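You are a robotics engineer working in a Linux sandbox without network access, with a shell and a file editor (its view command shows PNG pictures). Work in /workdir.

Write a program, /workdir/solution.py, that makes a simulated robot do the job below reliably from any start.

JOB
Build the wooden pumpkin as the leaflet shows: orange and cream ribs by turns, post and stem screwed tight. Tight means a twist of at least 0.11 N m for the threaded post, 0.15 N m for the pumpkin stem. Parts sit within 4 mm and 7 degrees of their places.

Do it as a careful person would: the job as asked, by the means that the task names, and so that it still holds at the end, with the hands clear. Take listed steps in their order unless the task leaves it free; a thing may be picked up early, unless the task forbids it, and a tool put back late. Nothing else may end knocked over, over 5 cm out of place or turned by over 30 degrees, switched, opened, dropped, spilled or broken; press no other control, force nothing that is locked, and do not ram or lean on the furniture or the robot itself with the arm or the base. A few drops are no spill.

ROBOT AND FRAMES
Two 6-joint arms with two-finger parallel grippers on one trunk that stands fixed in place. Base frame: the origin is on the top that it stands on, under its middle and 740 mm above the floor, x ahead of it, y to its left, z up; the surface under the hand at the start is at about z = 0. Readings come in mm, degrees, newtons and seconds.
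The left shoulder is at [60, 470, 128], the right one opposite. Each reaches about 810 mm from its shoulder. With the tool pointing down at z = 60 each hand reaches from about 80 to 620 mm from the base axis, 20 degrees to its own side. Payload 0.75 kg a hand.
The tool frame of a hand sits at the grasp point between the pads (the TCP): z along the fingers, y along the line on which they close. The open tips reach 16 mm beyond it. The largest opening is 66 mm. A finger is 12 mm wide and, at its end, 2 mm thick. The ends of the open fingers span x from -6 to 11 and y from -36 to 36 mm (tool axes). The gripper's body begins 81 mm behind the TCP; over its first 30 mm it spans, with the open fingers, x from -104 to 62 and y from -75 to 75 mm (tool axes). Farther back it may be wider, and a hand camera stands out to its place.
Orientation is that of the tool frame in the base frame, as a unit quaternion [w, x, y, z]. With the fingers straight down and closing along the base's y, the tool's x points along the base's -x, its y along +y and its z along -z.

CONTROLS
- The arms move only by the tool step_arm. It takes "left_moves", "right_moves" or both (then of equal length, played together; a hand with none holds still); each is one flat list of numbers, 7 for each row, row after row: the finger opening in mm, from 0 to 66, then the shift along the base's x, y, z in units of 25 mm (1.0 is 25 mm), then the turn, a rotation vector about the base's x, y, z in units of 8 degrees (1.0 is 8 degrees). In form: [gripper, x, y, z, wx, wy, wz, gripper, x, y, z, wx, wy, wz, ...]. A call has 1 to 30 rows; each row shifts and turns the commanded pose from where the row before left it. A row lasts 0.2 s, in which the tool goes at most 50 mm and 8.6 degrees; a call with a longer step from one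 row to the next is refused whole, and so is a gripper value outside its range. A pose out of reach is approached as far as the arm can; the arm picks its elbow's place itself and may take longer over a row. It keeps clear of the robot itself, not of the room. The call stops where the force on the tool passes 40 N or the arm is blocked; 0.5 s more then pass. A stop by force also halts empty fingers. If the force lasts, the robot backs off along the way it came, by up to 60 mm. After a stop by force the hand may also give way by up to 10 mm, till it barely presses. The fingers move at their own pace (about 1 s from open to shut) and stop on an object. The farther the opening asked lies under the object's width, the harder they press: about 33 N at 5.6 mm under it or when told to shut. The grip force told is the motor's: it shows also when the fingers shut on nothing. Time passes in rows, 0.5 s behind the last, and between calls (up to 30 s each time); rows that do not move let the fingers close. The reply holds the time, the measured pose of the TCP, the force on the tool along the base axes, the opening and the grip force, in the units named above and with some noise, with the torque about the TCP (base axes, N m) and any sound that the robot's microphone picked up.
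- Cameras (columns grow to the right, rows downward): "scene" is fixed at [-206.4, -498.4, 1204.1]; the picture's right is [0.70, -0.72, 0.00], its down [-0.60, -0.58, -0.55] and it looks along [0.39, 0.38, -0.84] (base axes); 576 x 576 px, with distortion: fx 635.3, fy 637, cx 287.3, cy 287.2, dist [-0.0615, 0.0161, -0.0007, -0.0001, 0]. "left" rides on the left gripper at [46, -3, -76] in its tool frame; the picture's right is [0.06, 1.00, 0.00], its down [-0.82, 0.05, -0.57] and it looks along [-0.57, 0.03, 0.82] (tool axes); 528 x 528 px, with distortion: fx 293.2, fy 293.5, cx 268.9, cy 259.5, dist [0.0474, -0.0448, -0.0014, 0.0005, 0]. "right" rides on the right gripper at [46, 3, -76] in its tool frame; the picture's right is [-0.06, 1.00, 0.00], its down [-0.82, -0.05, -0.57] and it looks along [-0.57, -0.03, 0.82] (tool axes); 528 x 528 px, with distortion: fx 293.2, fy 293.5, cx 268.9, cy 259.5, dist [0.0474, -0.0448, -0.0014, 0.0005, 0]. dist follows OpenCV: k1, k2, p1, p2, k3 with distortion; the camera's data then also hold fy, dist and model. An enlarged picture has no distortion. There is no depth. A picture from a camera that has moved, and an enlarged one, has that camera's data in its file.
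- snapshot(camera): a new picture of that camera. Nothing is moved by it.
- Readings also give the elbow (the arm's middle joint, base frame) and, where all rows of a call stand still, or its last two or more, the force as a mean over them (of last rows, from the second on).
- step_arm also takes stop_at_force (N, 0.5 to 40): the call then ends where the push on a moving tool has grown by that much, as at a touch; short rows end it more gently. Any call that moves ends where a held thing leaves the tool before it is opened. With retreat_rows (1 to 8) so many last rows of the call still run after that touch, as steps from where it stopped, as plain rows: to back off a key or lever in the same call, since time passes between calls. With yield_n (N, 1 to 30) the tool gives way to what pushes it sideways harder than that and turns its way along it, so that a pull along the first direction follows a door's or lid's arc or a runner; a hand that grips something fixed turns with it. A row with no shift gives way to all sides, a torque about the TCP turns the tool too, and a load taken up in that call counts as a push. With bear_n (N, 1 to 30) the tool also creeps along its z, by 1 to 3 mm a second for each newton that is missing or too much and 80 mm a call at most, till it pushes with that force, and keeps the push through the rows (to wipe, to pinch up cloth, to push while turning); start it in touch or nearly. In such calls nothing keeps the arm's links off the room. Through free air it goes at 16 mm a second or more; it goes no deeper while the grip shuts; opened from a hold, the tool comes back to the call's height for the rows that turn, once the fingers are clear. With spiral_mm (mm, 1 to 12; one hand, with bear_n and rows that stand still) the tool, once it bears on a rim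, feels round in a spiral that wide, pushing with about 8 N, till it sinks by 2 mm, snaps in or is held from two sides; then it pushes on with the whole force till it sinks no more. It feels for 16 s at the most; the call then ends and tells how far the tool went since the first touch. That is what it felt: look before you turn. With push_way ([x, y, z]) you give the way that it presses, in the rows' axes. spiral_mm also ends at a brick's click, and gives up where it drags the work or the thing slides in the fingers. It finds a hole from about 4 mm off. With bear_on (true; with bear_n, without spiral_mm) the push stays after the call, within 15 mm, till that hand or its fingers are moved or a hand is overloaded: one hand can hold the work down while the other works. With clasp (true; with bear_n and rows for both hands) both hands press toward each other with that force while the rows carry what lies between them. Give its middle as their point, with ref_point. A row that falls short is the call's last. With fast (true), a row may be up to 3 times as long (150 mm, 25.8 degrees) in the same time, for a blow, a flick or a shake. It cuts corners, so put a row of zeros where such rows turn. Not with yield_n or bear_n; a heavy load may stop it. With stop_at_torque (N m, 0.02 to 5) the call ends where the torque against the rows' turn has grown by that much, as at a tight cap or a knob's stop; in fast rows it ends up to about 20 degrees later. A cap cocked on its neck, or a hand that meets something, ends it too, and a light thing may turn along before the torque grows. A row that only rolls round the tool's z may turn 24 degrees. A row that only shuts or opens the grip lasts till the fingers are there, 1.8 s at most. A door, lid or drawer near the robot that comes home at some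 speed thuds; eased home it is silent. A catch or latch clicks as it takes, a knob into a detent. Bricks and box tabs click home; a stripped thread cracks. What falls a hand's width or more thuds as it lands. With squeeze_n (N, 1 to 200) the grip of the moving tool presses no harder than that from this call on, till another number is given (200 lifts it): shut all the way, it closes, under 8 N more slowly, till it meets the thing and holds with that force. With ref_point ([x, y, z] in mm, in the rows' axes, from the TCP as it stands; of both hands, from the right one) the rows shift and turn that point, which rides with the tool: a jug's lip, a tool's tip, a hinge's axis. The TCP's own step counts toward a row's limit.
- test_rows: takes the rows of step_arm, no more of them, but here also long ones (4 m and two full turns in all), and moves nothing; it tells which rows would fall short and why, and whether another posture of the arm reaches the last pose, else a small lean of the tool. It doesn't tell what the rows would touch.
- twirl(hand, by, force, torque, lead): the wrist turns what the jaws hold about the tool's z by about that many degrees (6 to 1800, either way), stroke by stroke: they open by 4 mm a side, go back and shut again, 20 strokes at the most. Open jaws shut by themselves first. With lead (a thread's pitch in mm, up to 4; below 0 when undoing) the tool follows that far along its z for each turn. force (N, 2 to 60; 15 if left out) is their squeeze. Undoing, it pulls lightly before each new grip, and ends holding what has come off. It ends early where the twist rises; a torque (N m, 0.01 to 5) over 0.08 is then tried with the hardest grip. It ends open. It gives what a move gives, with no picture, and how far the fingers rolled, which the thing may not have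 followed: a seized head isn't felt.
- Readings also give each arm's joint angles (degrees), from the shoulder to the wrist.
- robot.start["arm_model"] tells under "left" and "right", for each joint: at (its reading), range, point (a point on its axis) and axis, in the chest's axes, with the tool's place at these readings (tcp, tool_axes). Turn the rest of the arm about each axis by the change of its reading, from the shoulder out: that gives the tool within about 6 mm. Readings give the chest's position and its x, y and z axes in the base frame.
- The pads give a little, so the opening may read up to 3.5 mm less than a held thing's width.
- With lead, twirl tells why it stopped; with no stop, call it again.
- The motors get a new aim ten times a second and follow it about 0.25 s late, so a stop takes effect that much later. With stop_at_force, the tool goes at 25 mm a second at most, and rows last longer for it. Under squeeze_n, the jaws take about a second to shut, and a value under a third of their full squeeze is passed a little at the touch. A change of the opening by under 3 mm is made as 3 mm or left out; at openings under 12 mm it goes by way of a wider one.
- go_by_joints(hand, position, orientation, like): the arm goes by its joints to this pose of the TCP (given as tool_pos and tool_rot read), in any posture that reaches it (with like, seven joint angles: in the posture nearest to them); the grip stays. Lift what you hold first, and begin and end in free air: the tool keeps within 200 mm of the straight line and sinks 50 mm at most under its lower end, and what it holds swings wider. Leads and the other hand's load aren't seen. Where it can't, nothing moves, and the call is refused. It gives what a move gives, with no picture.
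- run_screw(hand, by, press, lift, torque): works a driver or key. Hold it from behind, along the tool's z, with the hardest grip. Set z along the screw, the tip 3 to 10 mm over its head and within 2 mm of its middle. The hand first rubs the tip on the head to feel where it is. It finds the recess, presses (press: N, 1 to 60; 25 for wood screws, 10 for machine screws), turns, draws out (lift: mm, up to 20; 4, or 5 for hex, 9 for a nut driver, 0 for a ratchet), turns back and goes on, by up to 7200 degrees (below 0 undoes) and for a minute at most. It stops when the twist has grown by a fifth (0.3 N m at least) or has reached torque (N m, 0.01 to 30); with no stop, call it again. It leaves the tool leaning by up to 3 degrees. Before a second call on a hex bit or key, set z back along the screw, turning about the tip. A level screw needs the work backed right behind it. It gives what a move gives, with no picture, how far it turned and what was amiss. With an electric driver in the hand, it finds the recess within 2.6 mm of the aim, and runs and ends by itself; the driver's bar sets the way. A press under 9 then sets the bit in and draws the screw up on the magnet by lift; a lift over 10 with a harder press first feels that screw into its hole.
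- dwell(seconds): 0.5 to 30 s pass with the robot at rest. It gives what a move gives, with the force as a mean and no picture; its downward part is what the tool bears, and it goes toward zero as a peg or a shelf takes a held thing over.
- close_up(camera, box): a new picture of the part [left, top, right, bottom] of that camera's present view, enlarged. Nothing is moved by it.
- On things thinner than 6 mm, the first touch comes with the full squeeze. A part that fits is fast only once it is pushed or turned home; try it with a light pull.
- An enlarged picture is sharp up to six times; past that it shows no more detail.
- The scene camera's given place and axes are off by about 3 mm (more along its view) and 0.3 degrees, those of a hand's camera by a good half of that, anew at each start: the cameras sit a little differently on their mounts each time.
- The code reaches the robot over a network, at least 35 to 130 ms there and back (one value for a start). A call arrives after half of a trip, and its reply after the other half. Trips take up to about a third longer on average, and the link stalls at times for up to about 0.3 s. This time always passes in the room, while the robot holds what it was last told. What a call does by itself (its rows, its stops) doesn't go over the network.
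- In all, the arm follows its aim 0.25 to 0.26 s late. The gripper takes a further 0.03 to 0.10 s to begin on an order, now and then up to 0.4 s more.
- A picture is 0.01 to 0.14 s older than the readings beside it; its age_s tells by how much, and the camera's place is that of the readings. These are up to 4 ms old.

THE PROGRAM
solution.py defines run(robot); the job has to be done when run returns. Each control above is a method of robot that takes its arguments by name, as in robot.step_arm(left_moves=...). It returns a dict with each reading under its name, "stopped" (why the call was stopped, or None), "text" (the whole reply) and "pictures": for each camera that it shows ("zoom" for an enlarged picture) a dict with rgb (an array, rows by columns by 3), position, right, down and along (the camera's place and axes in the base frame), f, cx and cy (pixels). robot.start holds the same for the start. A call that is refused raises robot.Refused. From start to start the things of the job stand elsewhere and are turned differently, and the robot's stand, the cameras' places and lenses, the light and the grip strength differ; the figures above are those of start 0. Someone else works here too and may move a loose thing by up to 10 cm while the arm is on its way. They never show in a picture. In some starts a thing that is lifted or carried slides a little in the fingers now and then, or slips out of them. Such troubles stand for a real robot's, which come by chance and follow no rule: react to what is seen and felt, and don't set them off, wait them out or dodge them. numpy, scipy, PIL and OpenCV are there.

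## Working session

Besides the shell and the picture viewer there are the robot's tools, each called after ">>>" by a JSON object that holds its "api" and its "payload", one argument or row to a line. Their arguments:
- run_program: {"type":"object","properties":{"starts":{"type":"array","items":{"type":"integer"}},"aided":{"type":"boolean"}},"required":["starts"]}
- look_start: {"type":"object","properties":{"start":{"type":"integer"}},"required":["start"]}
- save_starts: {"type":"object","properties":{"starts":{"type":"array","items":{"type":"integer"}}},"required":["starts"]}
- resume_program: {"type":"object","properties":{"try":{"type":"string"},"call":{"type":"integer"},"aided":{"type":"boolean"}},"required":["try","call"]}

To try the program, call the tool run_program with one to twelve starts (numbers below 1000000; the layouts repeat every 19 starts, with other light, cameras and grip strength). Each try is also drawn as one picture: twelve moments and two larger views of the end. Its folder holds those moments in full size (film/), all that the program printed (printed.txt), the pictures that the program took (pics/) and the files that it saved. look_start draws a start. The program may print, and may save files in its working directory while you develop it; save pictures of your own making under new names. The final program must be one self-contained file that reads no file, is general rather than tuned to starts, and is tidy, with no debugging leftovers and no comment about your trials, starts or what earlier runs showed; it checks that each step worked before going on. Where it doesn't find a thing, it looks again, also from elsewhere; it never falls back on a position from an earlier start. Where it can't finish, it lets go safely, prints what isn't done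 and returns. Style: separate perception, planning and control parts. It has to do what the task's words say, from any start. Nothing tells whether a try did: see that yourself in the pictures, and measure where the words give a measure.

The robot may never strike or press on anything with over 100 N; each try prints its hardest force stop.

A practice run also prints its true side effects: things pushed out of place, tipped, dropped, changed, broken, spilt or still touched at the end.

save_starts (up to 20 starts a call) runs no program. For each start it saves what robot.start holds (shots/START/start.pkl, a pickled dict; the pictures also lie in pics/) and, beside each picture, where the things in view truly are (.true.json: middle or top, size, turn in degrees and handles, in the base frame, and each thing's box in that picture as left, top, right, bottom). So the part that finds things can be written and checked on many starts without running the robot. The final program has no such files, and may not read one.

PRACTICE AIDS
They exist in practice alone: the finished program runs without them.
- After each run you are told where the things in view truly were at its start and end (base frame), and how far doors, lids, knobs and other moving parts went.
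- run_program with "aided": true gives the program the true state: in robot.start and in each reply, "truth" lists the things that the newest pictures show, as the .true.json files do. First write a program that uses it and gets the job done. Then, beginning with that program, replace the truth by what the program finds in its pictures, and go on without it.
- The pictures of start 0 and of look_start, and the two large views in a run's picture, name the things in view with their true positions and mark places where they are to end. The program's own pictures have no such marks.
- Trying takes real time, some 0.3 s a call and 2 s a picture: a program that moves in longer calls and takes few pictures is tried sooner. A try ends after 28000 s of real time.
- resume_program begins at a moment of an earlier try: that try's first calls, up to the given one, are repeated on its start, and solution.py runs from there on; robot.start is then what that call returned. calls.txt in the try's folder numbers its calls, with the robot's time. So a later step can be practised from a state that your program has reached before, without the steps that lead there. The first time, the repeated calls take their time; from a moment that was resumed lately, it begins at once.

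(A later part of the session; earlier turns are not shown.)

```bash
cd /workdir; cat src/d_vision.py src/e_search.py src/f_world.py
```

```text
# =====================================================================================
# Perception: pictures, and fitting shapes to their edges
# =====================================================================================

class Frame:
    """A pose that rides on a parent frame."""

    def __init__(self, local, parent=None):
        self.local, self.parent = local, parent

    def world(self):
        return self.local if self.parent is None else self.parent.world() @ self.local

    def put(self, place):
        self.local = place if self.parent is None else inverse(self.parent.world()) @ place

    def attach(self, parent):
        place, self.parent = self.world(), parent
        self.put(place)

    def chain(self):
        return [self] + ([] if self.parent is None else self.parent.chain())


class Body:
    """A shape of one material on a frame."""

    def __init__(self, shape, frame, material=None):
        self.shape, self.frame, self.material = shape, frame, material

    def world(self):
        return self.frame.world()


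def picture_pose(picture):
    return pose(squared_up(np.c_[picture["right"], picture["down"], picture["along"]]), picture["position"])


def sample(image, pixels):
    """The values of an image at any array of pixels."""
    count = pixels.size // 2
    grid = np.zeros((count // 64 + 1, 64, 2), np.float32)
    grid.reshape(-1, 2)[:count] = pixels.reshape(-1, 2)
    values = cv2.remap(image, grid, None, cv2.INTER_LINEAR, borderMode=cv2.BORDER_REPLICATE)
    return values.reshape(-1, *image.shape[2:])[:count].reshape(pixels.shape[:-1] + image.shape[2:])


class View:
    """One picture, its lens, and the frame of the camera that took it."""
    GREY = np.array([0.13, -0.06])
    COLOURS = {"table": (0, 0, 0), "paper": (0.35, 0.14, -0.09), "pine": (0, 0.31, -0.36), "cream": (0, 0.25, -0.29),
               "walnut": (-0.35, 0.41, -0.35), "bark": (-0.5, 0.34, -0.42), "orange": (-0.4, 0.69, -0.71),
               "green": (-0.45, 0.03, -0.49)}

    def __init__(self, picture, frame, table_colour=None):
        self.rgb, self.frame = picture["rgb"], frame
        self.size = np.array(self.rgb.shape[1::-1])
        self.focal = np.array([picture["f"], picture.get("fy", picture["f"])], float)
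        self.centre = np.array([picture["cx"], picture["cy"]], float)
        self.distortion = np.array(picture.get("dist", np.zeros(5)), float)
        logs = np.log(cv2.GaussianBlur(self.rgb.astype(np.float32), (0, 0), 0.6) + 10)
        red, green, blue = np.moveaxis(logs, -1, 0)
        self.features = np.dstack([0.35 * red + 0.5 * green + 0.15 * blue, red - green, blue - green])
        self.table_colour = self.find_table_colour() if table_colour is None else table_colour
        self.masks = {}

    def find_table_colour(self):
        """Lightness, redness and blueness of the table top, against which all colours are judged."""
        pixels = self.project(np.mgrid[60:560:10, -560:560:10, 0:1].reshape(3, -1).T)
        colours = sample(self.features, pixels[self.contains(pixels)])
        coolness = colours[:, 2] - colours[:, 1]
        return np.median(colours[coolness >= np.percentile(coolness, 90) - 0.08], 0)

    def mask(self, material):
        """How much each pixel looks like this material, from 0 to 1."""
        if material not in self.masks:
            colour = np.array(self.COLOURS[material])
            hue, depth = unit(colour[1:] - self.GREY), length(colour[1:] - self.GREY)
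            scales = np.array([[1 / 0.45, 0, 0], [0, *hue / (0.025 + 0.17 * depth)],
                               [0, *hue[::-1] * [-1, 1] / (0.027 + 0.05 * depth)]], np.float32)
            apart = (((self.features - (self.table_colour + colour).astype(np.float32)) @ scales.T) ** 2).sum(-1)
            self.masks[material] = 1 / (1 + (apart / 5) ** 3)
        return self.masks[material]

    def eye(self):
        return self.frame.world()[:3, 3]

    def project(self, points, own=np.eye(4)):
        """The pixels of points given in the pose `own`."""
        seen = carry(inverse(self.frame.world()) @ own, points)
        flat = np.clip(seen[..., :2] / np.maximum(seen[..., 2:], 1e-3), -20, 20)
        if self.distortion.any():
            k1, k2, p1, p2, _ = self.distortion
            x, y = flat[..., 0], flat[..., 1]
            r2 = np.minimum(x * x + y * y, 1.7)
            flat = flat * (1 + r2 * (k1 + k2 * r2))[..., None] + np.stack(
                [2 * p1 * x * y + p2 * (r2 + 2 * x * x), p1 * (r2 + 2 * y * y) + 2 * p2 * x * y], -1)
        return flat * self.focal + self.centre

    def contains(self, pixels, border=3):
        return ((pixels >= border) & (pixels <= self.size - 1 - border)).all(-1)

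    def scale(self, point):
        """Pixels to the millimetre at a point."""
        return self.focal[0] / max(carry(inverse(self.frame.world()), point)[2], 1.0)

    def covered(self, bodies=(), balls=()):
        """Which pixels show one of these bodies or balls (x, y, z, radius)."""
        result = np.zeros(self.rgb.shape[:2], np.uint8)
        ahead = inverse(self.frame.world())
        for body in bodies:
            if carry(ahead @ body.world(), body.shape.middle)[2] > body.shape.radius / 2:
                for facet in itertools.chain(*(self.project(group, body.world()) for group in body.shape.facets)):
                    cv2.fillPoly(result, [np.round(facet).astype(np.int32)], 1)
        for *middle, radius in balls:
            if carry(ahead, middle)[2] > 1.2 * radius:
                cv2.circle(result, np.round(self.project(middle)).astype(int), round(radius * self.scale(middle)), 1, -1)
        return result > 0


class Blockers:
    """The bodies, and the balls (x, y, z, radius) of the arms, that may stand in a camera's way."""

    def __init__(self, bodies=(), balls=np.zeros((0, 4))):
        self.bodies, self.balls = bodies, balls

    def hide(self, points, eye, owner=None, margin=1.0):
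        balls = self.balls[length(self.balls[:, :3] - eye) > self.balls[:, 3] + 4]
        middles, rays = balls[:, :3] - eye, points - eye
        along = np.clip(unit(rays) @ middles.T, 0, length(rays)[:, None])
        apart = (middles ** 2).sum(1) + along * (along - 2 * unit(rays) @ middles.T)
        result = (apart < (balls[:, 3] + margin) ** 2).any(1)
        for body in self.bodies:
            shape, into = body.shape, inverse(body.world())
            grow = -0.6 if body is owner else margin
            starts = carry(into, points)
            ways = carry(into, eye) - starts
            ways = np.where(np.abs(ways) < 1e-6, 1e-6, ways)
            one, other = (shape.low - grow - starts) / ways, (shape.high + grow - starts) / ways
            enter = np.maximum(np.minimum(one, other).max(1), (0 if body is owner else 4 * margin) / length(ways))
            leave = np.minimum(np.maximum(one, other).min(1), 1)
            crossing = np.flatnonzero((enter < leave) & ~result)
            if len(crossing):
                steps = enter[crossing, None] + (leave - enter)[crossing, None] * np.linspace(0.02, 0.98, 24)
                inside = shape.distance(starts[crossing, None] + steps[..., None] * ways[crossing, None]) < grow
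                result[crossing] = inside.any(1)
        return result


def edges_seen(shape, eye):
    """The edge points that face an eye, given in the shape's frame; the ways out across them; the outer ones."""
    toward = unit(eye - shape.points)
    facing_a, facing_b = (shape.normal_a * toward).sum(1), (shape.normal_b * toward).sum(1)
    rim = shape.kinds >= Shape.HOLE
    outer = ~rim & ((facing_a > 0) != (facing_b > 0))
    crease = (shape.kinds == Shape.SHARP) & (np.minimum(facing_a, facing_b) > 0.2)
    index = np.flatnonzero((outer | crease | (rim & (facing_a > 0.15)))
                           & (np.abs((shape.directions * toward).sum(1)) < 0.97))
    outward = shape.normal_b[index] + shape.normal_a[index] * ~rim[index, None]
    across = unit(np.cross(shape.directions[index], toward[index]))
    return index, across * np.where((across * outward).sum(1) < 0, -1, 1)[:, None], outer[index]


class Contour:
    """The edge points of a body that one view should show, and where the picture has them."""
    STEP = 0.5

    def __init__(self, body, view, blockers):
        self.body, self.view = body, view
        shape, own = body.shape, body.world()
        index, across, outer = edges_seen(shape, carry(inverse(own), view.eye()))
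        lifted = shape.points[index] + 1.5 * (shape.kinds[index, None] >= Shape.HOLE) * UP
        shown = view.contains(view.project(shape.points[index], own))
        shown[shown] = ~blockers.hide(carry(own, lifted[shown]), view.eye(), owner=body)
        self.index, self.across, self.outer = index[shown], across[shown], outer[shown]
        self.points, self.directions = shape.points[self.index], shape.directions[self.index]
        self.dark, self.rim = shape.kinds[self.index] == Shape.HOLE, shape.kinds[self.index] >= Shape.HOLE
        self.scale = view.scale(carry(own, shape.middle))

    def match(self, millimetres):
        """Look across each edge point, this far to either side, for the edge in the picture."""
        view, own = self.view, self.body.world()
        self.reach = reach = np.clip(millimetres * self.scale, 2, 40)
        pixels = view.project(self.points, own)
        ways = unit(view.project(self.points + 0.2 * self.directions, own) - pixels)
        normals = np.c_[ways[:, 1], -ways[:, 0]]
        normals *= np.sign(((view.project(self.points + 0.2 * self.across, own) - pixels) * normals).sum(1))[:, None]
        offsets = np.arange(-np.ceil(reach) - 2.5, np.ceil(reach) + 2.6, self.STEP)
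        lines = pixels[:, None] + offsets[:, None] * normals[:, None]
        profile = sum(sample(view.features, lines + side * ways[:, None]) for side in (-1.2, 0, 1.2)) / 3
        step = profile[:, 7:-3] - profile[:, 3:-7]
        contrast = np.where(self.dark[:, None], np.maximum(step[..., 0], 0), length(step * [1.0, 2.5, 1.5]))
        score = contrast / (contrast + 0.15)
        if self.body.material:
            likeness = sample(view.mask(self.body.material), lines)
            inside, outside = likeness[:, 1:-9], likeness[:, 9:-1]
            score *= np.where(self.rim[:, None], 0.4 + 0.6 * outside,
                              (0.3 + 0.7 * inside) * np.where(self.outer[:, None], 1 - 0.3 * outside, 0.7))
        offsets = offsets[5:-5]
        peak = np.zeros(contrast.shape, bool)
        peak[:, 1:-1] = (contrast[:, 1:-1] >= contrast[:, :-2]) & (contrast[:, 1:-1] > contrast[:, 2:])
        score *= peak & (contrast > 0.05)
        rows, best = np.arange(len(pixels)), np.argmax(score * np.exp(-0.7 * (offsets / reach) ** 2), 1)
        left, middle, right = (contrast[rows, np.clip(best + k, 0, len(offsets) - 1)] for k in (-1, 0, 1))
        nudge = np.clip(0.5 * (left - right) / np.minimum(left - 2 * middle + right, -1e-6), -0.5, 0.5)
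        self.normals, self.strength = normals, score[rows, best]
        self.found = pixels + normals * (offsets[best] + self.STEP * nudge)[:, None]

    def misses(self):
        return ((self.found - self.view.project(self.points, self.body.world())) * self.normals).sum(1)

    def hits(self):
        return (np.abs(self.misses()) < max(1.3, 0.5 * self.scale)) & (self.strength > 0.12)

    def slopes(self, frames):
        """How the edge points move across their edges, in pixels, as each of the frames shifts and turns."""
        camera, places = self.view.frame.world(), carry(self.body.world(), self.points)
        seen = carry(inverse(camera), places)
        scaled = self.normals * self.view.focal / seen[:, 2:]
        pull = np.c_[scaled, -(scaled * seen[:, :2]).sum(1) / seen[:, 2]] @ camera[:3, :3].T
        result = np.zeros((len(places), len(frames), 6))
        for k, frame in enumerate(frames):
            sign = (frame in self.body.frame.chain()) - (frame in self.view.frame.chain())
            if sign:
                own = frame.world()
                result[:, k] = sign * TWIST_UNITS * np.c_[pull @ own[:3, :3],
                                                          np.cross(places - own[:3, 3], pull) @ own[:3, :3]]
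        return result.reshape(len(places), -1)


class Fit:
    """Moves frames till the bodies' edges lie on the edges in all the views.

    `slacks` tells for each frame that may move how far off it may be, in mm and degrees of its own axes.
    `reach` is how many mm off the edges may be at first.
    """

    def __init__(self, views, bodies, slacks, blockers, reach=6.0):
        self.frames, self.starts = list(slacks), [frame.local for frame in slacks]
        self.changes = np.zeros((len(slacks), 6))
        self.prior = 1 / np.maximum(np.concatenate(list(slacks.values())), 1e-3) ** 2
        reaches = [0.8, 0.8]
        while reaches[0] < reach:
            reaches.insert(0, 1.5 * reaches[0])
        for count, reach in enumerate(reaches):
            if count % 3 == 0:
                contours = [Contour(body, view, blockers) for view in views for body in bodies]
                self.contours = [contour for contour in contours if len(contour.points)]
            for contour in self.contours:
                contour.match(reach)
            for share in (1.5, 1.0, 0.7):
                self._improve(share)

    def _improve(self, share):
        matrix, vector = np.diag(self.prior), -self.prior * self.changes.ravel()
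        for contour in self.contours:
            misses, slopes, limit = contour.misses(), contour.slopes(self.frames), share * contour.reach
            weights = 2 * contour.strength * np.maximum(1 - (misses / limit) ** 2, 0) ** 2 / max(1.0, limit / 2) ** 2
            matrix += slopes.T @ (weights[:, None] * slopes)
            vector += slopes.T @ (weights * misses)
        self.information = matrix
        self.changes += np.linalg.solve(matrix, vector).reshape(-1, 6)
        for frame, start, change in zip(self.frames, self.starts, self.changes):
            frame.local = start @ from_twist(change)

    def undo(self):
        for frame, start in zip(self.frames, self.starts):
            frame.local = start

    def doubt(self, body, point, other):
        """How unsure the level offset is between a point of one body and another body, in mm."""
        place, slopes = carry(body.world(), point), []
        for frame in self.frames:
            sign, own = (frame in body.frame.chain()) - (frame in other.frame.chain()), frame.world()
            slopes.append(sign * TWIST_UNITS * np.c_[own[:3, :3], np.cross(own[:3, :3].T, place - own[:3, 3]).T])
        level = np.concatenate(slopes, 1)[:2]
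        return np.sqrt(np.linalg.eigvalsh(level @ np.linalg.solve(self.information, level.T)).max())

    def support(self, body, view=None, rims=False):
        """The share of a body's outline, or of its holes' rims, that lies on an edge; few points count less."""
        hits = np.concatenate([np.zeros(8)] + [c.hits()[c.rim if rims else c.outer] for c in self.contours
                                               if c.body is body and view in (None, c.view)])
        return hits.mean()


# =====================================================================================
# Perception: searching a picture for a thing by its colour and outline
# =====================================================================================

def first(items):
    return items[0]


def thinned(values, most):
    return values[np.linspace(0, len(values) - 1, min(most, len(values))).astype(int)]


class Search:
    """Rates poses of a frame by whether its bodies' colours show inside their outlines and not just outside."""

    def __init__(self, view, frame, bodies, unseen=None, taken=None):
        """`unseen` marks the pixels that an arm may cover, `taken` those that other things account for."""
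        self.view, self.bodies = view, bodies
        self.offsets = [inverse(frame.world()) @ body.world() for body in bodies]
        self.unseen = np.zeros(view.rgb.shape[:2], np.float32) if unseen is None else unseen.astype(np.float32)
        self.masks = {body.material: view.mask(body.material) * (1 if taken is None else ~taken) for body in bodies}

    def rate(self, places, blur):
        """Scores, up to 1, for poses that all look much the same from the camera; `blur` is their spacing."""
        view, typical, scores, weights = self.view, places[len(places) // 2], [], []
        for body, offset in zip(self.bodies, self.offsets):
            shape, own = body.shape, typical @ offset
            index, across, outer = edges_seen(shape, carry(inverse(own), view.eye()))
            edge, across = thinned(shape.points[index[outer]], 40), thinned(across[outer], 40)
            margin = max(blur, 1.5 / view.scale(carry(own, shape.middle)))
            inside = np.r_[edge - min(margin, (shape.high - shape.low).min() / 2) * across, thinned(shape.skin, 20)]
            points = carry(offset, np.r_[inside, edge + 1.3 * margin * across])
            pixels = view.project(points @ np.swapaxes(places[:, :3, :3], 1, 2) + places[:, None, :3, 3])
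            likeness = sample(self.masks[body.material], pixels)
            counts = view.contains(pixels, 0) * np.maximum(1 - sample(self.unseen, pixels), likeness)
            means = [(likeness * counts)[:, part].sum(1) / (0.75 * counts[:, part].sum(1) + 0.25 * count)
                     for part, count in ((slice(len(inside)), len(inside)), (slice(len(inside), None), len(edge) + 1))]
            scores.append(means[0] * (1 - means[1]))
            weights.append(np.sqrt(shape.radius))
        return np.average(scores, 0, weights)

    def on_ground(self, rests, spots, step, turn_step):
        """The best score and pose among the poses `rests`, `turn_step` apart, moved to the `spots`, `step` apart."""
        view, body, found = self.view, self.bodies[0], []
        middle = carry(rests[0] @ self.offsets[0], body.shape.middle)
        width = int(np.clip(1.2 * body.shape.radius * view.scale(spots.mean(0)), 3, 99))
        pixels = view.project(spots + middle * UP)
        likely = sample(cv2.blur(self.masks[body.material], (width, width)), pixels) > 0.08
        spots = spots[likely & view.contains(pixels, -width)]
        tiles = np.round(spots[:, :2] / (0.3 * view.eye()[2]))
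        for tile in np.unique(tiles, axis=0):
            near = spots[(tiles == tile).all(1)]
            for rest in rests:
                places = np.repeat(rest[None], len(near), 0)
                places[:, :3, 3] += near
                scores = self.rate(places, 0.6 * step)
                found.append((scores.max(), places[scores.argmax()]))
        steps = [step / 2, step / 2, 0, 0, 0, turn_step / 2]
        found = [self.polish(place, steps, pose(place[:3, :3].T))
                 for _, place in sorted(found, key=first, reverse=True)[:5]]
        return max(found, key=first, default=(0.0, rests[0]))

    def polish(self, place, steps, pivot=np.eye(4), rounds=3):
        """Improve a pose by ever smaller `steps` along and about the axes of `pivot`, a pose in its own frame."""
        steps = np.array(steps, float)
        twists = np.array(list(itertools.product(*((-1, 0, 1) if step else (0,) for step in steps))))
        for _ in range(rounds):
            moves = np.array([pivot @ from_twist(twist * steps) @ inverse(pivot) for twist in twists])
            for _ in range(4):
                scores = self.rate(place @ moves, 0.7 * steps[:3].max())
                if scores.max() <= scores[len(moves) // 2]:
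                    break
                place = place @ moves[scores.argmax()]
            steps /= 2
        return scores.max(), place


def ground_spots(middle, half_sizes, step):
    xs, ys = (np.arange(-(half // step), half // step + 1) * step + at for at, half in zip(middle, half_sizes))
    return np.stack(np.broadcast_arrays(xs[:, None], ys, 0.0), -1).reshape(-1, 3)


def slot_bearing(view, place, radius, height, count):
    """The turn about z that puts the x axis of `place` on one of `count` evenly spread holes."""
    angles = np.arange(0, 360, 1.0)
    ring = np.c_[np.cos(angles * DEG), np.sin(angles * DEG), 0 * angles]
    pixels = view.project(np.array([ring * radius * part + height * UP for part in (0.88, 1, 1.12)]), place)
    colours = sample(view.features, pixels)
    around = np.median([np.roll(colours, round(by / radius), 1) for by in np.linspace(-700, 700, 9)], 0)
    odd = np.minimum(length(colours - around), 0.6) * view.contains(pixels)
    folded = odd.mean(0).reshape(count, -1).mean(0)
    return float(np.argmax(sum(np.roll(folded, by) for by in range(-int(160 / radius), int(160 / radius) + 1))))


def find_leaflet(view, unseen):
    """The outline of all the ground that the leaflet covers in this view, if it shows."""
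    step = 5.0
    spots = ground_spots((550, 0), (200, 500), step)
    pixels = view.project(spots)
    light = view.features[..., 0] > view.table_colour[0] + 0.1
    paper = (sample(view.mask("paper") * (light & ~unseen), pixels) > 0.5) & view.contains(pixels)
    paper = paper.reshape(len(np.unique(spots[:, 0])), -1).astype(np.uint8)
    count, labels, sizes, _ = cv2.connectedComponentsWithStats(cv2.morphologyEx(paper, cv2.MORPH_OPEN, np.ones((4, 4))))
    large = [k for k in range(1, count) if sizes[k, cv2.CC_STAT_AREA] * step ** 2 > 3000]
    if not large:
        return None
    return cv2.convexHull(spots[np.isin(labels, large).ravel(), :2].astype(np.float32))[:, 0].astype(float)


# =====================================================================================
# What is known of the table
# =====================================================================================

Grasp = namedtuple("Grasp", "place width cost")


def grasp(x, z, lean, width, cost=0.0, heading=0.0):
    """Both ways round of a grasp that closes along y and comes from above, leaning toward +x."""
    return [Grasp(turn(z=heading) @ shift(x, 0, z) @ turn(y=180 + lean) @ turn(z=flip), width,
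                  cost + (min(abs(lean), 90) / 35) ** 2) for flip in (0, 180)]


def edge_grasps(x, z, across, width):
    """Grasps with the fingertips on the edges of a plate that lies flat; they close at an angle to its x."""
    return [Grasp(shift(x, 0, z) @ turn(y=-across) @ turn(x=side) @ turn(z=flip) @ shift(z=-14.5), width, 10.0)
            for side in (90, -90) for flip in (90, -90)]


def spun(rest, step=15):
    return [turn(z=angle) @ rest for angle in range(0, 360, step)]


class Kind:
    """What is known of a sort of thing.

    `rests` are the poses in which it stays on the table, and `slots` the radius, height and number of its slots.
    A part's `tip` goes in first, `depth` deep; a `round` part may be turned at will.
    """

    def __init__(self, shapes, rests, grasps=(), tip=(0, 0, 0), depth=0.0, round=False, slots=None):
        self.shapes, self.rests, self.grasps, self.slots = shapes, rests, sum(grasps, []), slots
        self.tip, self.depth, self.round = np.array(tip, float), depth, round
        self.turns = spun(np.eye(4)) if round else [np.eye(4)]
        points = np.concatenate([shape.points for shape in shapes])
        self.points = points[np.unique(np.round(points / 9), axis=0, return_index=True)[1]]


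BASE_KIND = Kind([BASE, STUD], [shift(z=BASE_TOP)], slots=(SLOT_RADIUS, 0, 8))
PLATE_RESTS = spun(shift(z=3) @ turn(x=90), 12) + spun(shift(z=3) @ turn(x=-90), 12)
RIB_KIND = Kind([RIB], PLATE_RESTS, [
    *(grasp(-8, 117, lean, 6) for lean in (-30, -20, -10, 0, 10, 20, 30)),
    *(grasp(9, 108, lean, 6, 0.2) for lean in (10, 20, 30, 40, 50)),
    *(grasp(25, 86, lean, 6, 0.6) for lean in (40, 55, 70)),
    *(grasp(-28, 116, lean, 6, 1.0) for lean in (-45, -30, -15)),
    grasp(31, 58, 90, 6, 3.0), edge_grasps(29.7, 58, 0, 26.3), edge_grasps(21, 26, -27, 27)],
    tip=(0, 0, -RIB_TENON), depth=RIB_TENON)
LEAF_KIND = Kind([LEAF], PLATE_RESTS, [
    *(grasp(20, 35, lean, 6) for lean in (-20, -10, 0, 10, 20)),
    *(grasp(27, 32, lean, 6, 0.3) for lean in (30, 45, 60)),
    grasp(33, 24, 90, 6, 2.0), edge_grasps(6.5, 10, -38, 12)],
    tip=(0, 0, -LEAF_TENON), depth=LEAF_TENON)
POST_KIND = Kind([POST, POST_STUD], spun(shift(z=10) @ turn(y=90), 10), [
    *(grasp(0, 114, lean, 20) for lean in (0, 10, 20, 30)),
    *(grasp(0, height, lean, 20, 1.0) for height in (55, 75) for lean in (45, 60, 75, 90))],
    depth=STUD_HEIGHT, round=True)
STEM_KIND = Kind([STEM], [np.eye(4), *spun(shift(z=12.5) @ turn(y=96), 24)], [
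    *(grasp(0, 25, lean, 23) for lean in (0, 10, 20, 30)),
    *(grasp(0, 14, lean, 24, 1.0) for lean in (60, 75, 90, 105))],
    depth=POST_HEIGHT - CROWN_SEAT - CROWN_HEIGHT, round=True)
CROWN_KIND = Kind([CROWN], [np.eye(4)], [
    grasp(0, height, lean, 58, cost, heading) for heading in range(0, 360, 15)
    for height, lean, cost in ((22, 0, 0), (22, 12, 0), (21, 25, 0), (10, 90, 2), (-1, 180, 2))],
    tip=(0, 0, 10), depth=POST_HEIGHT - POST_WOOD, slots=(LEAF_RADIUS, CROWN_HEIGHT, 2))


class Thing:
    """A part, a holder or the base. Things that stand in another one, or are held, ride on its frame."""

    def __init__(self, name, kind, material, holder=None, along=0.0, height=0.0):
        self.name, self.kind, self.material = name, kind, material
        self.frame = Frame(shift(0, along * HOLDER_PITCH, height), holder and holder.frame)
        self.bodies = [Body(shape, self.frame, None if count else material) for count, shape in enumerate(kind.shapes)]
        self.body = self.bodies[0]

    def world(self):
        return self.frame.world()

    def points(self):
        return carry(self.world(), self.kind.points)


class World:
    """The things of the job, as far as they have been found, and the fixed obstacles."""

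    def __init__(self, shoulders):
        self.base = Thing("base", BASE_KIND, "walnut")
        self.holders = long_rack, short_rack, block = [
            Thing(name, Kind([shape], spun(np.eye(4), 12)), "pine")
            for name, shape in (("long rack", LONG_RACK), ("short rack", SHORT_RACK), ("leaf block", LEAF_BLOCK))]
        self.ribs = [Thing(f"{colour} rib", RIB_KIND, colour, rack, start + k, HOLDER_TOP)
                     for rack, start, colours in ((long_rack, -2, "orange orange cream cream"),
                                                  (short_rack, -1.5, "orange cream orange cream"))
                     for k, colour in enumerate(colours.split())]
        self.leaves = [Thing("leaf", LEAF_KIND, "green", block, along, HOLDER_TOP) for along in (-0.5, 0.5)]
        self.post = Thing("post", POST_KIND, "walnut", long_rack, 2, POST_FOOT)
        self.crown, self.stem = Thing("crown", CROWN_KIND, "green"), Thing("stem", STEM_KIND, "bark")
        self.things = [self.base, *self.holders, *self.ribs, *self.leaves, self.post, self.crown, self.stem]
        self.missing = [thing for thing in self.things if thing.frame.parent is None]
        pedestal = Lathe([(105, 0), (105, 20), (72, 30), (62, 150)], spacing=20, sides=12)
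        self.fixtures = [Body(Lathe([(48, 0), (48, 70), (26, 90), (26, 900)], spacing=40, sides=12), Frame(np.eye(4))),
                         *(Body(pedestal, Frame(shift(x, y))) for x, y, _ in shoulders)]

    def add_obstacle(self, outline, height):
        self.fixtures.append(Body(Prism(outline, 0, height, spacing=40), Frame(np.eye(4))))

    def group(self, thing):
        """A thing and all that rides on it."""
        return [thing] + [other for other in self.things if other is not thing and thing.frame in other.frame.chain()]

    def carrier(self, thing):
        """The thing that stands on the table and bears this one; else this one."""
        return next((other for other in self.things if other.frame is thing.frame.chain()[-1]), thing)

    def bodies(self, without=()):
        return self.fixtures + [body for thing in self.things for body in thing.bodies
                                if thing not in without and self.carrier(thing) not in self.missing]
```

```bash
cd /workdir; cat src/g_kinematics.py src/h_planning.py src/i_control.py
```

```text
# =====================================================================================
# Planning: the arm's kinematics
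# =====================================================================================

def spins(axis, angles):
    """Poses that turn by these angles about y (axis 1) or z (axis 2)."""
    a, b = (axis + 1) % 3, (axis + 2) % 3
    result = np.zeros(np.shape(angles) + (4, 4))
    result[..., axis, axis] = result[..., 3, 3] = 1
    result[..., a, a] = result[..., b, b] = np.cos(angles * DEG)
    result[..., b, a] = np.sin(angles * DEG)
    result[..., a, b] = -result[..., b, a]
    return result


class Chain:
    """Waist, shoulder, elbow and a three-joint wrist. The methods take one posture or pose, or many."""
    AXES = (2, 1, 1, 2, 1, 2)
    INWARD_LIMIT, LEAST_BEND, LEAST_WRIST_BEND = 74.5, 20.0, 20.0

    def __init__(self, model, chest):
        used = [k for k, axis in enumerate(model["axis"]) if any(axis)]
        points = np.array(model["point"])[used] + chest
        self.shoulder = points[1]
        waist, lean = bearing(points[4] - points[1]), model["at"][1]
        self.upper = (points[2] - points[1]) @ (turn(z=waist) @ turn(y=lean))[:3, :3] * [1, 0, 1]
        self.fore, self.palm = length(points[4] - points[2]), length(model["tcp"] + chest - points[4])
        self.steps = [shift(*self.shoulder), np.eye(4), shift(*self.upper), shift(z=self.fore), np.eye(4),
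                      shift(z=self.palm)]
        self.outward = np.sign(self.shoulder[1])
        self.low, self.high = (np.array(model["range"])[used] + [4, -4]).T
        self.low[0], self.high[0] = sorted([-self.outward * self.INWARD_LIMIT, self.outward * 100])
        self.low[2], self.low[4] = self.LEAST_BEND, self.LEAST_WRIST_BEND

    def links(self, joints):
        """The poses of the six links; the last one is the tool's."""
        result, link = [], np.eye(4)
        for axis, step, angles in zip(self.AXES, self.steps, np.moveaxis(np.asarray(joints, float), -1, 0)):
            link = link @ step @ spins(axis, angles)
            result.append(link)
        return np.stack(result, -3)

    def tool(self, joints):
        return self.links(joints)[..., 5, :, :]

    def solve(self, tools):
        """The joints for poses of the tool, with the elbow up. Poses out of reach give a stretched arm."""
        wrist = tools[..., :3, 3] - self.palm * tools[..., :3, 2] - self.shoulder
        upper, crook, span = length(self.upper), np.arctan2(self.upper[0], self.upper[2]), length(wrist)
        bend = np.arccos(np.clip((span ** 2 - upper ** 2 - self.fore ** 2) / (2 * upper * self.fore), -1, 1))
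        lean = (np.arctan2(length(wrist[..., :2]), wrist[..., 2])
                - np.arctan2(self.fore * np.sin(bend), upper + self.fore * np.cos(bend)))
        waist = np.arctan2(wrist[..., 1], wrist[..., 0])
        rest = np.swapaxes(spins(2, waist / DEG) @ spins(1, (lean + bend) / DEG), -1, -2) @ tools
        return np.stack([waist, lean - crook, bend + crook, np.arctan2(rest[..., 1, 2], rest[..., 0, 2]),
                         np.arccos(np.clip(rest[..., 2, 2], -1, 1)),
                         np.arctan2(rest[..., 2, 1], -rest[..., 2, 0])], -1) / DEG

    def room(self, joints):
        """How many degrees the nearest joint is from its limit."""
        return np.minimum(joints - self.low, self.high - joints).min(-1)

    def axes(self, links):
        return np.stack([links[..., k, :3, axis] for k, axis in enumerate(self.AXES)], -2)

    def loads(self, joints):
        """The torque of the arm's weight on each joint, in N m."""
        links = self.links(joints)
        places, result = links[..., :3, 3], 0
        gripper = (places[..., 4, :] + places[..., 5, :]) / 2
        for place, weight, bearers in ((places[..., 2, :], 8, 2), (places[..., 4, :], 6, 3), (gripper, 8, 5)):
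            moments = np.cross(place[..., None, :] - places, -weight * UP / 1000)
            result = result + (moments * self.axes(links)).sum(-1) * (np.arange(6) < bearers)
        return result


class Calibration:
    """How far the joints truly are from their readings, how much they give under load, and where the camera sits."""
    SPREAD = np.array([0.4, 0.5, 0.6, 3, 3, 3] + [1e-3, 0.04, 0.06, 0.5, 0.5, 1e-3] + [1.7] * 3 + [0.17] * 3)

    def __init__(self, chain, mount):
        self.chain, self.given_mount, self.values = chain, mount, np.zeros(len(self.SPREAD))

    def true(self, read):
        return read + self.values[:6] + self.values[6:12] * self.chain.loads(read)

    def read(self, true):
        guess = true - self.values[:6]
        return guess + true - self.true(guess)

    def mount(self):
        return self.given_mount @ from_twist(self.values[12:])


Sighting = namedtuple("Sighting", "calibration read camera covariance")


def calibrate(sightings, base):
    """Fit the arms to the camera poses that were seen relative to the base. Gives the base's pose and the misfits."""
    calibrations = list(dict.fromkeys(sighting.calibration for sighting in sightings))
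    noise = np.diag([0.3] * 3 + [0.1] * 3) ** 2
    weights = [np.linalg.inv(np.linalg.cholesky(sighting.covariance + noise)) for sighting in sightings]

    def misfits(values):
        for calibration, own in zip(calibrations, values[3:].reshape(len(calibrations), -1)):
            calibration.values = own * Calibration.SPREAD
        place = base @ shift(10 * values[0], 10 * values[1]) @ turn(z=3 * values[2])
        return place, np.array([weight @ to_twist(inverse(place @ camera) @ own.chain.tool(own.true(read)) @ own.mount())
                                for weight, (own, read, camera, _) in zip(weights, sightings)])

    start = np.concatenate([np.zeros(3)] + [own.values / Calibration.SPREAD for own in calibrations])
    result = least_squares(lambda values: np.r_[misfits(values)[1].ravel(), values], start, loss="soft_l1", f_scale=2.5,
                           max_nfev=12)
    place, left = misfits(result.x)
    return place, length(left)


# =====================================================================================
# Planning: clear paths, viewpoints and grasps
# =====================================================================================

OPEN = 66.0
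LEVERS = np.array([8.0, 8.0, 7.0, 3.5, 4.5, 2.0])
UPPER_ARM = np.array([(0, 0, z, 42) for z in (70, 120, 170, 220, 265)] + [(25, 0, 295, 42)], float)
FOREARM = np.array([(0, 0, 0, 46), (0, 0, 50, 42), (0, 0, 100, 36), (0, 0, 145, 36), (0, 0, 190, 40),
                    (0, 0, 240, 46), (0, 0, 295, 50)], float)
PALM = np.array([(0, 0, -170, 40), (0, 0, -135, 36), (48, 0, -80, 16), (-48, 0, -125, 16), (-79, 0, -112, 30),
                 *((x, y, -100, 21) for x in (-11, 11) for y in (-36, -12, 12, 36))], float)
FINGER = np.array([(side * (5.5 + 0.28 * depth - radius), radius, 16 - depth, radius)
                   for depth, radius in ((1.5, 1.5), (6, 2.1), (11, 2.9), (17, 3.9), (24, 5), (33, 6.5), (44, 8.5),
                                         (57, 11), (76, 19)) for side in (-1, 0, 1)])


def hand_balls(opening):
    """The gripper as balls (x, y, z, radius) in the tool frame."""
    finger = FINGER + [0, opening / 2, 0, 0]
    return np.r_[PALM, finger, finger * [1, -1, 1, 1]]


def placed(balls, places):
    """The balls in each of these poses."""
    middles = balls[:, :3] @ np.swapaxes(places[..., :3, :3], -1, -2) + places[..., None, :3, 3]
    return np.concatenate([middles, np.broadcast_to(balls[:, 3:], middles.shape[:-1] + (1,))], -1)


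def arm_balls(chain, joints, opening):
    links = chain.links(joints)
    return np.concatenate([placed(UPPER_ARM, links[..., 1, :, :]), placed(FOREARM, links[..., 2, :, :]),
                           placed(hand_balls(opening), links[..., 5, :, :])], -2)


def gaps(balls, others):
    """The least gap between each set of balls and the other set, or the other sets one by one."""
    squares = ((balls[..., :3] ** 2).sum(-1)[..., None] + (others[..., :3] ** 2).sum(-1)[..., None, :]
               - 2 * balls[..., :3] @ np.swapaxes(others[..., :3], -1, -2))
    return (np.sqrt(np.maximum(squares, 0)) - balls[..., 3:] - others[..., None, :, 3]).min((-1, -2))


def travel_length(joints):
    """About how far the hand goes when the joints change by so much."""
    return length(joints * LEVERS)


def between(start, goal, step):
    count = int(travel_length(goal - start) / step) + 2
    return start + np.linspace(0, 1, count)[:, None] * (goal - start)


class Space:
    """The room that an arm has among some bodies and the other arm's balls, with the points of its load."""
    FAR, MARGIN = 40.0, 22.0
    TABLE_WIDTH, TABLE_DEPTH, SIDE_HEIGHT = 590.0, 740.0, 230.0

    def __init__(self, chain, opening, bodies, others, load=np.zeros((0, 3))):
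        self.chain, self.opening, self.others = chain, opening, others
        self.load = np.c_[load, np.ones(len(load))]
        self.bodies = [(body.shape, inverse(body.world()), carry(body.world(), body.shape.middle)) for body in bodies]

    def clearance(self, joints):
        joints = np.atleast_2d(joints)
        balls = np.concatenate([arm_balls(self.chain, joints, self.opening), placed(self.load, self.chain.tool(joints))], 1)
        upper, balls = balls[:, :len(UPPER_ARM)], balls[:, len(UPPER_ARM):]
        x, y, z, radius = np.moveaxis(balls, -1, 0)
        room = np.min([z, self.TABLE_DEPTH - x, np.maximum(self.TABLE_WIDTH - np.abs(y), z - self.SIDE_HEIGHT)], 0)
        room = np.minimum(room - radius, self.FAR)
        for shape, into, middle in self.bodies:
            near = length(balls[..., :3] - middle) - radius - shape.radius < room
            if near.any():
                room[near] = np.minimum(room[near], shape.distance(carry(into, balls[near, :3])) - radius[near])
        room = np.minimum(room.min(1), gaps(balls[:, len(FOREARM):], upper))
        return np.minimum(room, gaps(balls, self.others)) if len(self.others) else room

    def path(self, start, goal, random):
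        """Postures from start to goal that keep clear, less so near cramped ends; None if none are found."""
        ends = np.array([start, goal])
        end_room = self.clearance(ends) - 2

        def clear(one, other):
            for joints in (between(one, other, 45.0), between(one, other, 8.0)):
                need = (end_room + 0.12 * travel_length(joints[:, None] - ends)).min(1)
                if (self.clearance(joints) < np.minimum(need, self.MARGIN)).any():
                    return False
            return True

        corners = [start, goal] if clear(start, goal) else self._explore(start, goal, clear, random)
        if corners is None:
            return None
        for _ in range(30 if len(corners) > 2 else 0):
            dense = [joints for pair in zip(corners, corners[1:]) for joints in between(*pair, 60.0)[:-1]] + [goal]
            one, other = sorted(random.integers(len(dense), size=2))
            if other > one + 1 and clear(dense[one], dense[other]):
                corners = dense[:one + 1] + dense[other:]
        return np.concatenate([between(*pair, 4.0)[:-1] for pair in zip(corners, corners[1:])] + [[goal]])

    def _explore(self, start, goal, clear, random):
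        """Grow trees of clear moves from both ends till they meet."""
        trees = [[(start, None)], [(goal, None)]]

        def nearest(tree, joints):
            return tree[np.argmin(travel_length(np.array([node[0] for node in tree]) - joints))]

        def branch(node):
            return [] if node is None else [node[0]] + branch(node[1])

        for count in range(900):
            tree, other = trees[count % 2], trees[1 - count % 2]
            aim = tree[random.integers(len(tree))][0] + random.normal(size=6) * random.choice([15, 50, 120]) / LEVERS
            aim = np.clip(aim + random.random() * np.array([0, -14, 5, 0, 9, 0]), self.chain.low, self.chain.high)
            parent = nearest(tree, aim)
            if clear(parent[0], aim):
                tree.append((aim, parent))
                meeting = nearest(other, aim)
                if clear(aim, meeting[0]):
                    corners = branch(tree[-1])[::-1] + branch(meeting)
                    return corners[::-1] if count % 2 else corners
        return None


def straight(chain, start, goal):
    """Postures that take the tool along the straight line between two poses."""
    twist = to_twist(inverse(start) @ goal)
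    parts = np.linspace(0, 1, int(length(twist) / 2) + 2)
    return chain.solve(np.array([start @ from_twist(part * twist) for part in parts]))


def strain(chain, joints):
    """A cost that grows toward the joints' limits and is infinite beyond them."""
    room = chain.room(joints)
    return np.where(room < 0, np.inf, (np.maximum(18 - room, 0) / 10) ** 2)


def viewpoints(chain, mount, target, distances, elevations, rolls=(0,)):
    """The postures in which the hand's camera has the target just beyond the open fingers, and the tool's poses."""
    tools = np.array([
        shift(*target) @ turn(z=heading) @ turn(y=90 + elevation) @ turn(z=roll) @ shift(z=-distance) @ turn(y=12)
        @ shift(*-mount[:3, 3]) for heading in range(0, 360, 15) for elevation in elevations
        for distance in distances for roll in rolls])
    joints = chain.solve(tools)
    reached = chain.room(joints) > 3
    return joints[reached], tools[reached]


def opening_for(grasp):
    return min(OPEN, grasp.width + 20)


Hold = namedtuple("Hold", "cost grasp place joints")
BACK_OFF = shift(z=-42)


def holds(chain, kind, grasps, places, rise):
    """For each grasp, the ways that an arm can hold a part at one of the places, come there and lift it; best first."""
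    places = np.array([place @ spin for place in places for spin in kind.turns])
    tools = places[None] @ np.array([grasp.place for grasp in grasps])[:, None]
    joints = chain.solve(np.array([tools, tools @ BACK_OFF, shift(z=rise) @ tools]))
    costs = strain(chain, joints).mean(0) + (joints[0, ..., 5] / 130) ** 2 + (joints[0, ..., 3] / 100) ** 2
    costs[np.abs(joints - joints[0]).max((0, -1)) > 45] = np.inf
    return [[Hold(costs[g, p], grasp, places[p], joints[:, g, p]) for p in np.argsort(costs[g]) if costs[g, p] < np.inf]
            for g, grasp in enumerate(grasps)]


def clear_hold(choices, chain, bodies, least=2.5):
    """The best of some holds, all with one grasp, in which the hand touches nothing; a close call costs more."""
    if not choices:
        return None
    space = Space(chain, opening_for(choices[0].grasp), bodies, ())
    room = space.clearance(np.concatenate([hold.joints[:2] for hold in choices])).reshape(-1, 2).min(1)
    return min((hold._replace(cost=hold.cost + max(0, 9 - gap) / 4) for hold, gap in zip(choices, room) if gap > least),
               key=first, default=None)


def meetings(giver, given, taker, taken, random):
    """Postures of two arms in which both hold one part, by the grasps `given` and `taken`; best first."""
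    places = np.array([pose(rotation, (x, y, z)) for rotation in Rotation.random(400, random_state=random).as_matrix()
                       for x, y, z in random.uniform((260, -120, 200), (430, 120, 320), (6, 3))]) @ inverse(taken.place)
    giving = giver.solve(np.array([places @ given.place, places @ given.place @ BACK_OFF @ BACK_OFF]))
    taking = taker.solve(np.array([places @ taken.place, places @ taken.place @ BACK_OFF @ BACK_OFF]))
    costs = sum(strain(chain, joints).sum(0) + (joints[0, :, 3:] ** 2 / [100 ** 2, 200 ** 2, 130 ** 2]).sum(1)
                + np.where(np.abs(joints[1] - joints[0]).max(1) > 45, np.inf, 0)
                for chain, joints in ((giver, giving), (taker, taking)))
    return [(giving[:, k], taking[:, k]) for k in np.argsort(costs)[:40] if costs[k] < np.inf]


# =====================================================================================
# Control
# =====================================================================================

class Trouble(Exception):
    """A step did not work."""


class Dropped(Trouble):
    """The held part has left the fingers."""


class Arm:
    """Moves one arm. Poses and postures are true ones; the joints' play is taken up ahead of each move."""
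    PLAY = np.array([0.3, 0.6, 0.4, 0.08, 0.08, 0.25])
    LEAST_STEP = np.array([0.16, 0.2, 0.2, 0, 0, 0])
    ROWS, ROW_MM, ROW_DEGREES = 30, 34.0, 7.0

    def __init__(self, robot, side):
        self.robot, self.side, start = robot, side, robot.start
        self.chain = Chain(start["arm_model"][side], np.array(start["chest position"]))
        self.calibration = Calibration(self.chain, inverse(self._read_pose(start)) @ picture_pose(start["pictures"][side]))
        self.tool, self.fix = Frame(np.eye(4)), np.eye(4)
        self.pads, self.eye = Frame(np.eye(4), self.tool), Frame(np.eye(4), self.tool)
        self.part = self.grasp = None
        self.opening = OPEN
        self._note(start)
        self._rebase()

    def _read_pose(self, reply):
        w, x, y, z = reply[f"{self.side}_tool_rot"]
        return pose(Rotation.from_quat([x, y, z, w]).as_matrix(), reply[f"{self.side}_tool_pos"])

    def _note(self, reply):
        self.gap, self.force = reply[f"{self.side}_opening"], np.array(reply[f"{self.side}_ft_force"])
        self._note_pose(self._read_pose(reply))

    def _note_pose(self, read_pose):
        self.read = self.chain.solve(read_pose)
        self.refresh()

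    def note_picture(self, picture):
        self._note_pose(picture_pose(picture) @ inverse(self.calibration.given_mount))

    def _rebase(self):
        self.command, self.wanted, self.play, self.pressing = self.read, self.read, np.zeros(6), False

    def refresh(self):
        self.joints = self.calibration.true(self.read)
        self.tool.local, self.eye.local = self.fix @ self.chain.tool(self.joints), self.calibration.mount()

    def keep_fit(self):
        """Keep what a fit has found of the tool's pose, for the moves nearby."""
        self.fix = self.tool.local @ inverse(self.chain.tool(self.joints))

    def balls(self):
        balls = arm_balls(self.chain, self.joints, self.gap)
        return placed(balls, self.fix)

    def follow(self, path, room=None, pace=1.0, pressing=False):
        """Go through a dense row of postures, slowly at its ends and where there is little room."""
        tools = self.chain.tool(path)
        turns = Rotation.from_matrix(tools[1:, :3, :3] @ np.swapaxes(tools[:-1, :3, :3], 1, 2)).magnitude() / DEG
        steps = np.maximum(length(np.diff(tools[:, :3, 3], axis=0)), turns * self.ROW_MM / self.ROW_DEGREES) + 1e-6
        gone = np.cumsum(steps) - steps / 2
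        speeds = np.minimum(pace * self.ROW_MM, 4 + 0.6 * np.minimum(gone, steps.sum() - gone))
        if room is not None:
            speeds = np.minimum(speeds, np.maximum(6, 1.1 * minimum_filter1d(room, 15)[1:]))
        times = np.r_[0, np.cumsum(steps / speeds)]
        moments = np.linspace(0, times[-1], int(times[-1]) + 2)[1:]
        postures = self.calibration.read(np.array([np.interp(moments, times, joint) for joint in path.T]).T)
        if not self.pressing:
            self.wanted = self.read
        self.pressing = pressing
        for group in np.array_split(postures, 1 + len(postures) // self.ROWS):
            self._play([self._row(posture) for posture in group] + [self._row(group[-1])])

    def _row(self, wanted):
        play = np.clip(self.play + 6 * (wanted - self.wanted), -self.PLAY, self.PLAY)
        command = self.command + wanted - self.wanted + play - self.play
        before, after = self.chain.tool([self.command, command])
        self.command, self.wanted, self.play = command, wanted, play
        spin = Rotation.from_matrix(after[:3, :3] @ before[:3, :3].T).as_rotvec() / DEG
        return [self.opening, *(after[:3, 3] - before[:3, 3]) / 25, *spin / 8]

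    def _play(self, rows, **options):
        reply = self.robot.step_arm(**{f"{self.side}_moves": [float(value) for row in rows for value in row]}, **options)
        self._note(reply)
        short = any("out of reach" in key for key in reply)
        if reply["stopped"] or short:
            self._rebase()
        if self.part and not self.holding():
            raise Dropped(f"the {self.part.name} slipped out of the {self.side} hand")
        if reply["stopped"] or short:
            raise Trouble(f"the {self.side} arm stopped: {reply['stopped'] or 'out of reach'}")
        return reply

    def holding(self):
        return self.gap > self.grasp.width - max(3.5, 0.3 * self.grasp.width)

    def grip(self, opening):
        if opening != self.opening:
            self.opening = opening
            self._play([[opening, 0, 0, 0, 0, 0, 0]])

    def take(self, part, grasp):
        """Shut the fingers on a part, which rides on the hand from then on."""
        self.grip(0.0)
        self.grasp = grasp
        if not self.holding() or self.gap > grasp.width + 3:
            self.grip(opening_for(grasp))
            raise Trouble(f"the {self.side} hand missed the {part.name}")
        self.part, self.pads.local = part, np.eye(4)
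        part.frame.parent, part.frame.local = self.pads, inverse(grasp.place)

    def let_go(self):
        self.part = None
        self.grip(opening_for(self.grasp))

    def in_hand(self):
        """The pose of the held part in the tool frame."""
        return self.pads.local @ self.part.frame.local

    def slide(self, place, pace=0.4, pressing=False):
        """Take the tool straight to a pose."""
        start = self.chain.tool(self.calibration.true(self.wanted) if self.pressing else self.joints)
        path = straight(self.chain, start, inverse(self.fix) @ place)
        if self.chain.room(path).min() < min(self.chain.room(path[0]), -2.5) or np.abs(np.diff(path, axis=0)).max() > 20:
            raise Trouble(f"the {self.side} arm can't go straight there")
        self.follow(path, pace=pace, pressing=pressing)

    def settle(self, place, tip=(0, 0, 0), within=0.5):
        """Bring the tool to a pose nearby. The wrist makes up for the big joints' sticking, as seen at `tip`."""
        aim = inverse(self.fix) @ place
        goal, scale = self.chain.solve(aim), np.array([within, within, 3 * within, 0.6, 0.6, 0.6])

        def miss(joints):
            tool = self.chain.tool(joints)
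            return np.r_[carry(tool, tip) - carry(aim, tip), to_twist(tool @ inverse(aim))[3:]] / scale

        for _ in range(6):
            if np.abs(miss(self.joints)).max() < 1:
                return
            joints = np.where(np.abs(goal - self.joints) > self.LEAST_STEP, goal, self.joints)
            slopes = np.array([miss(joints + 0.1 * step) - miss(joints) for step in np.eye(6)[3:]]).T / 0.1
            joints[3:] -= np.linalg.lstsq(slopes, miss(joints), rcond=None)[0]
            if np.abs(joints - self.joints).max() < 0.06:
                return
            self.follow(between(self.joints, joints, 1.0))

    def twirl(self, **options):
        reply = self.robot.twirl(hand=self.side, **options)
        self._note(reply)
        self._rebase()
        self.opening = min(OPEN, self.gap)
        return reply
```

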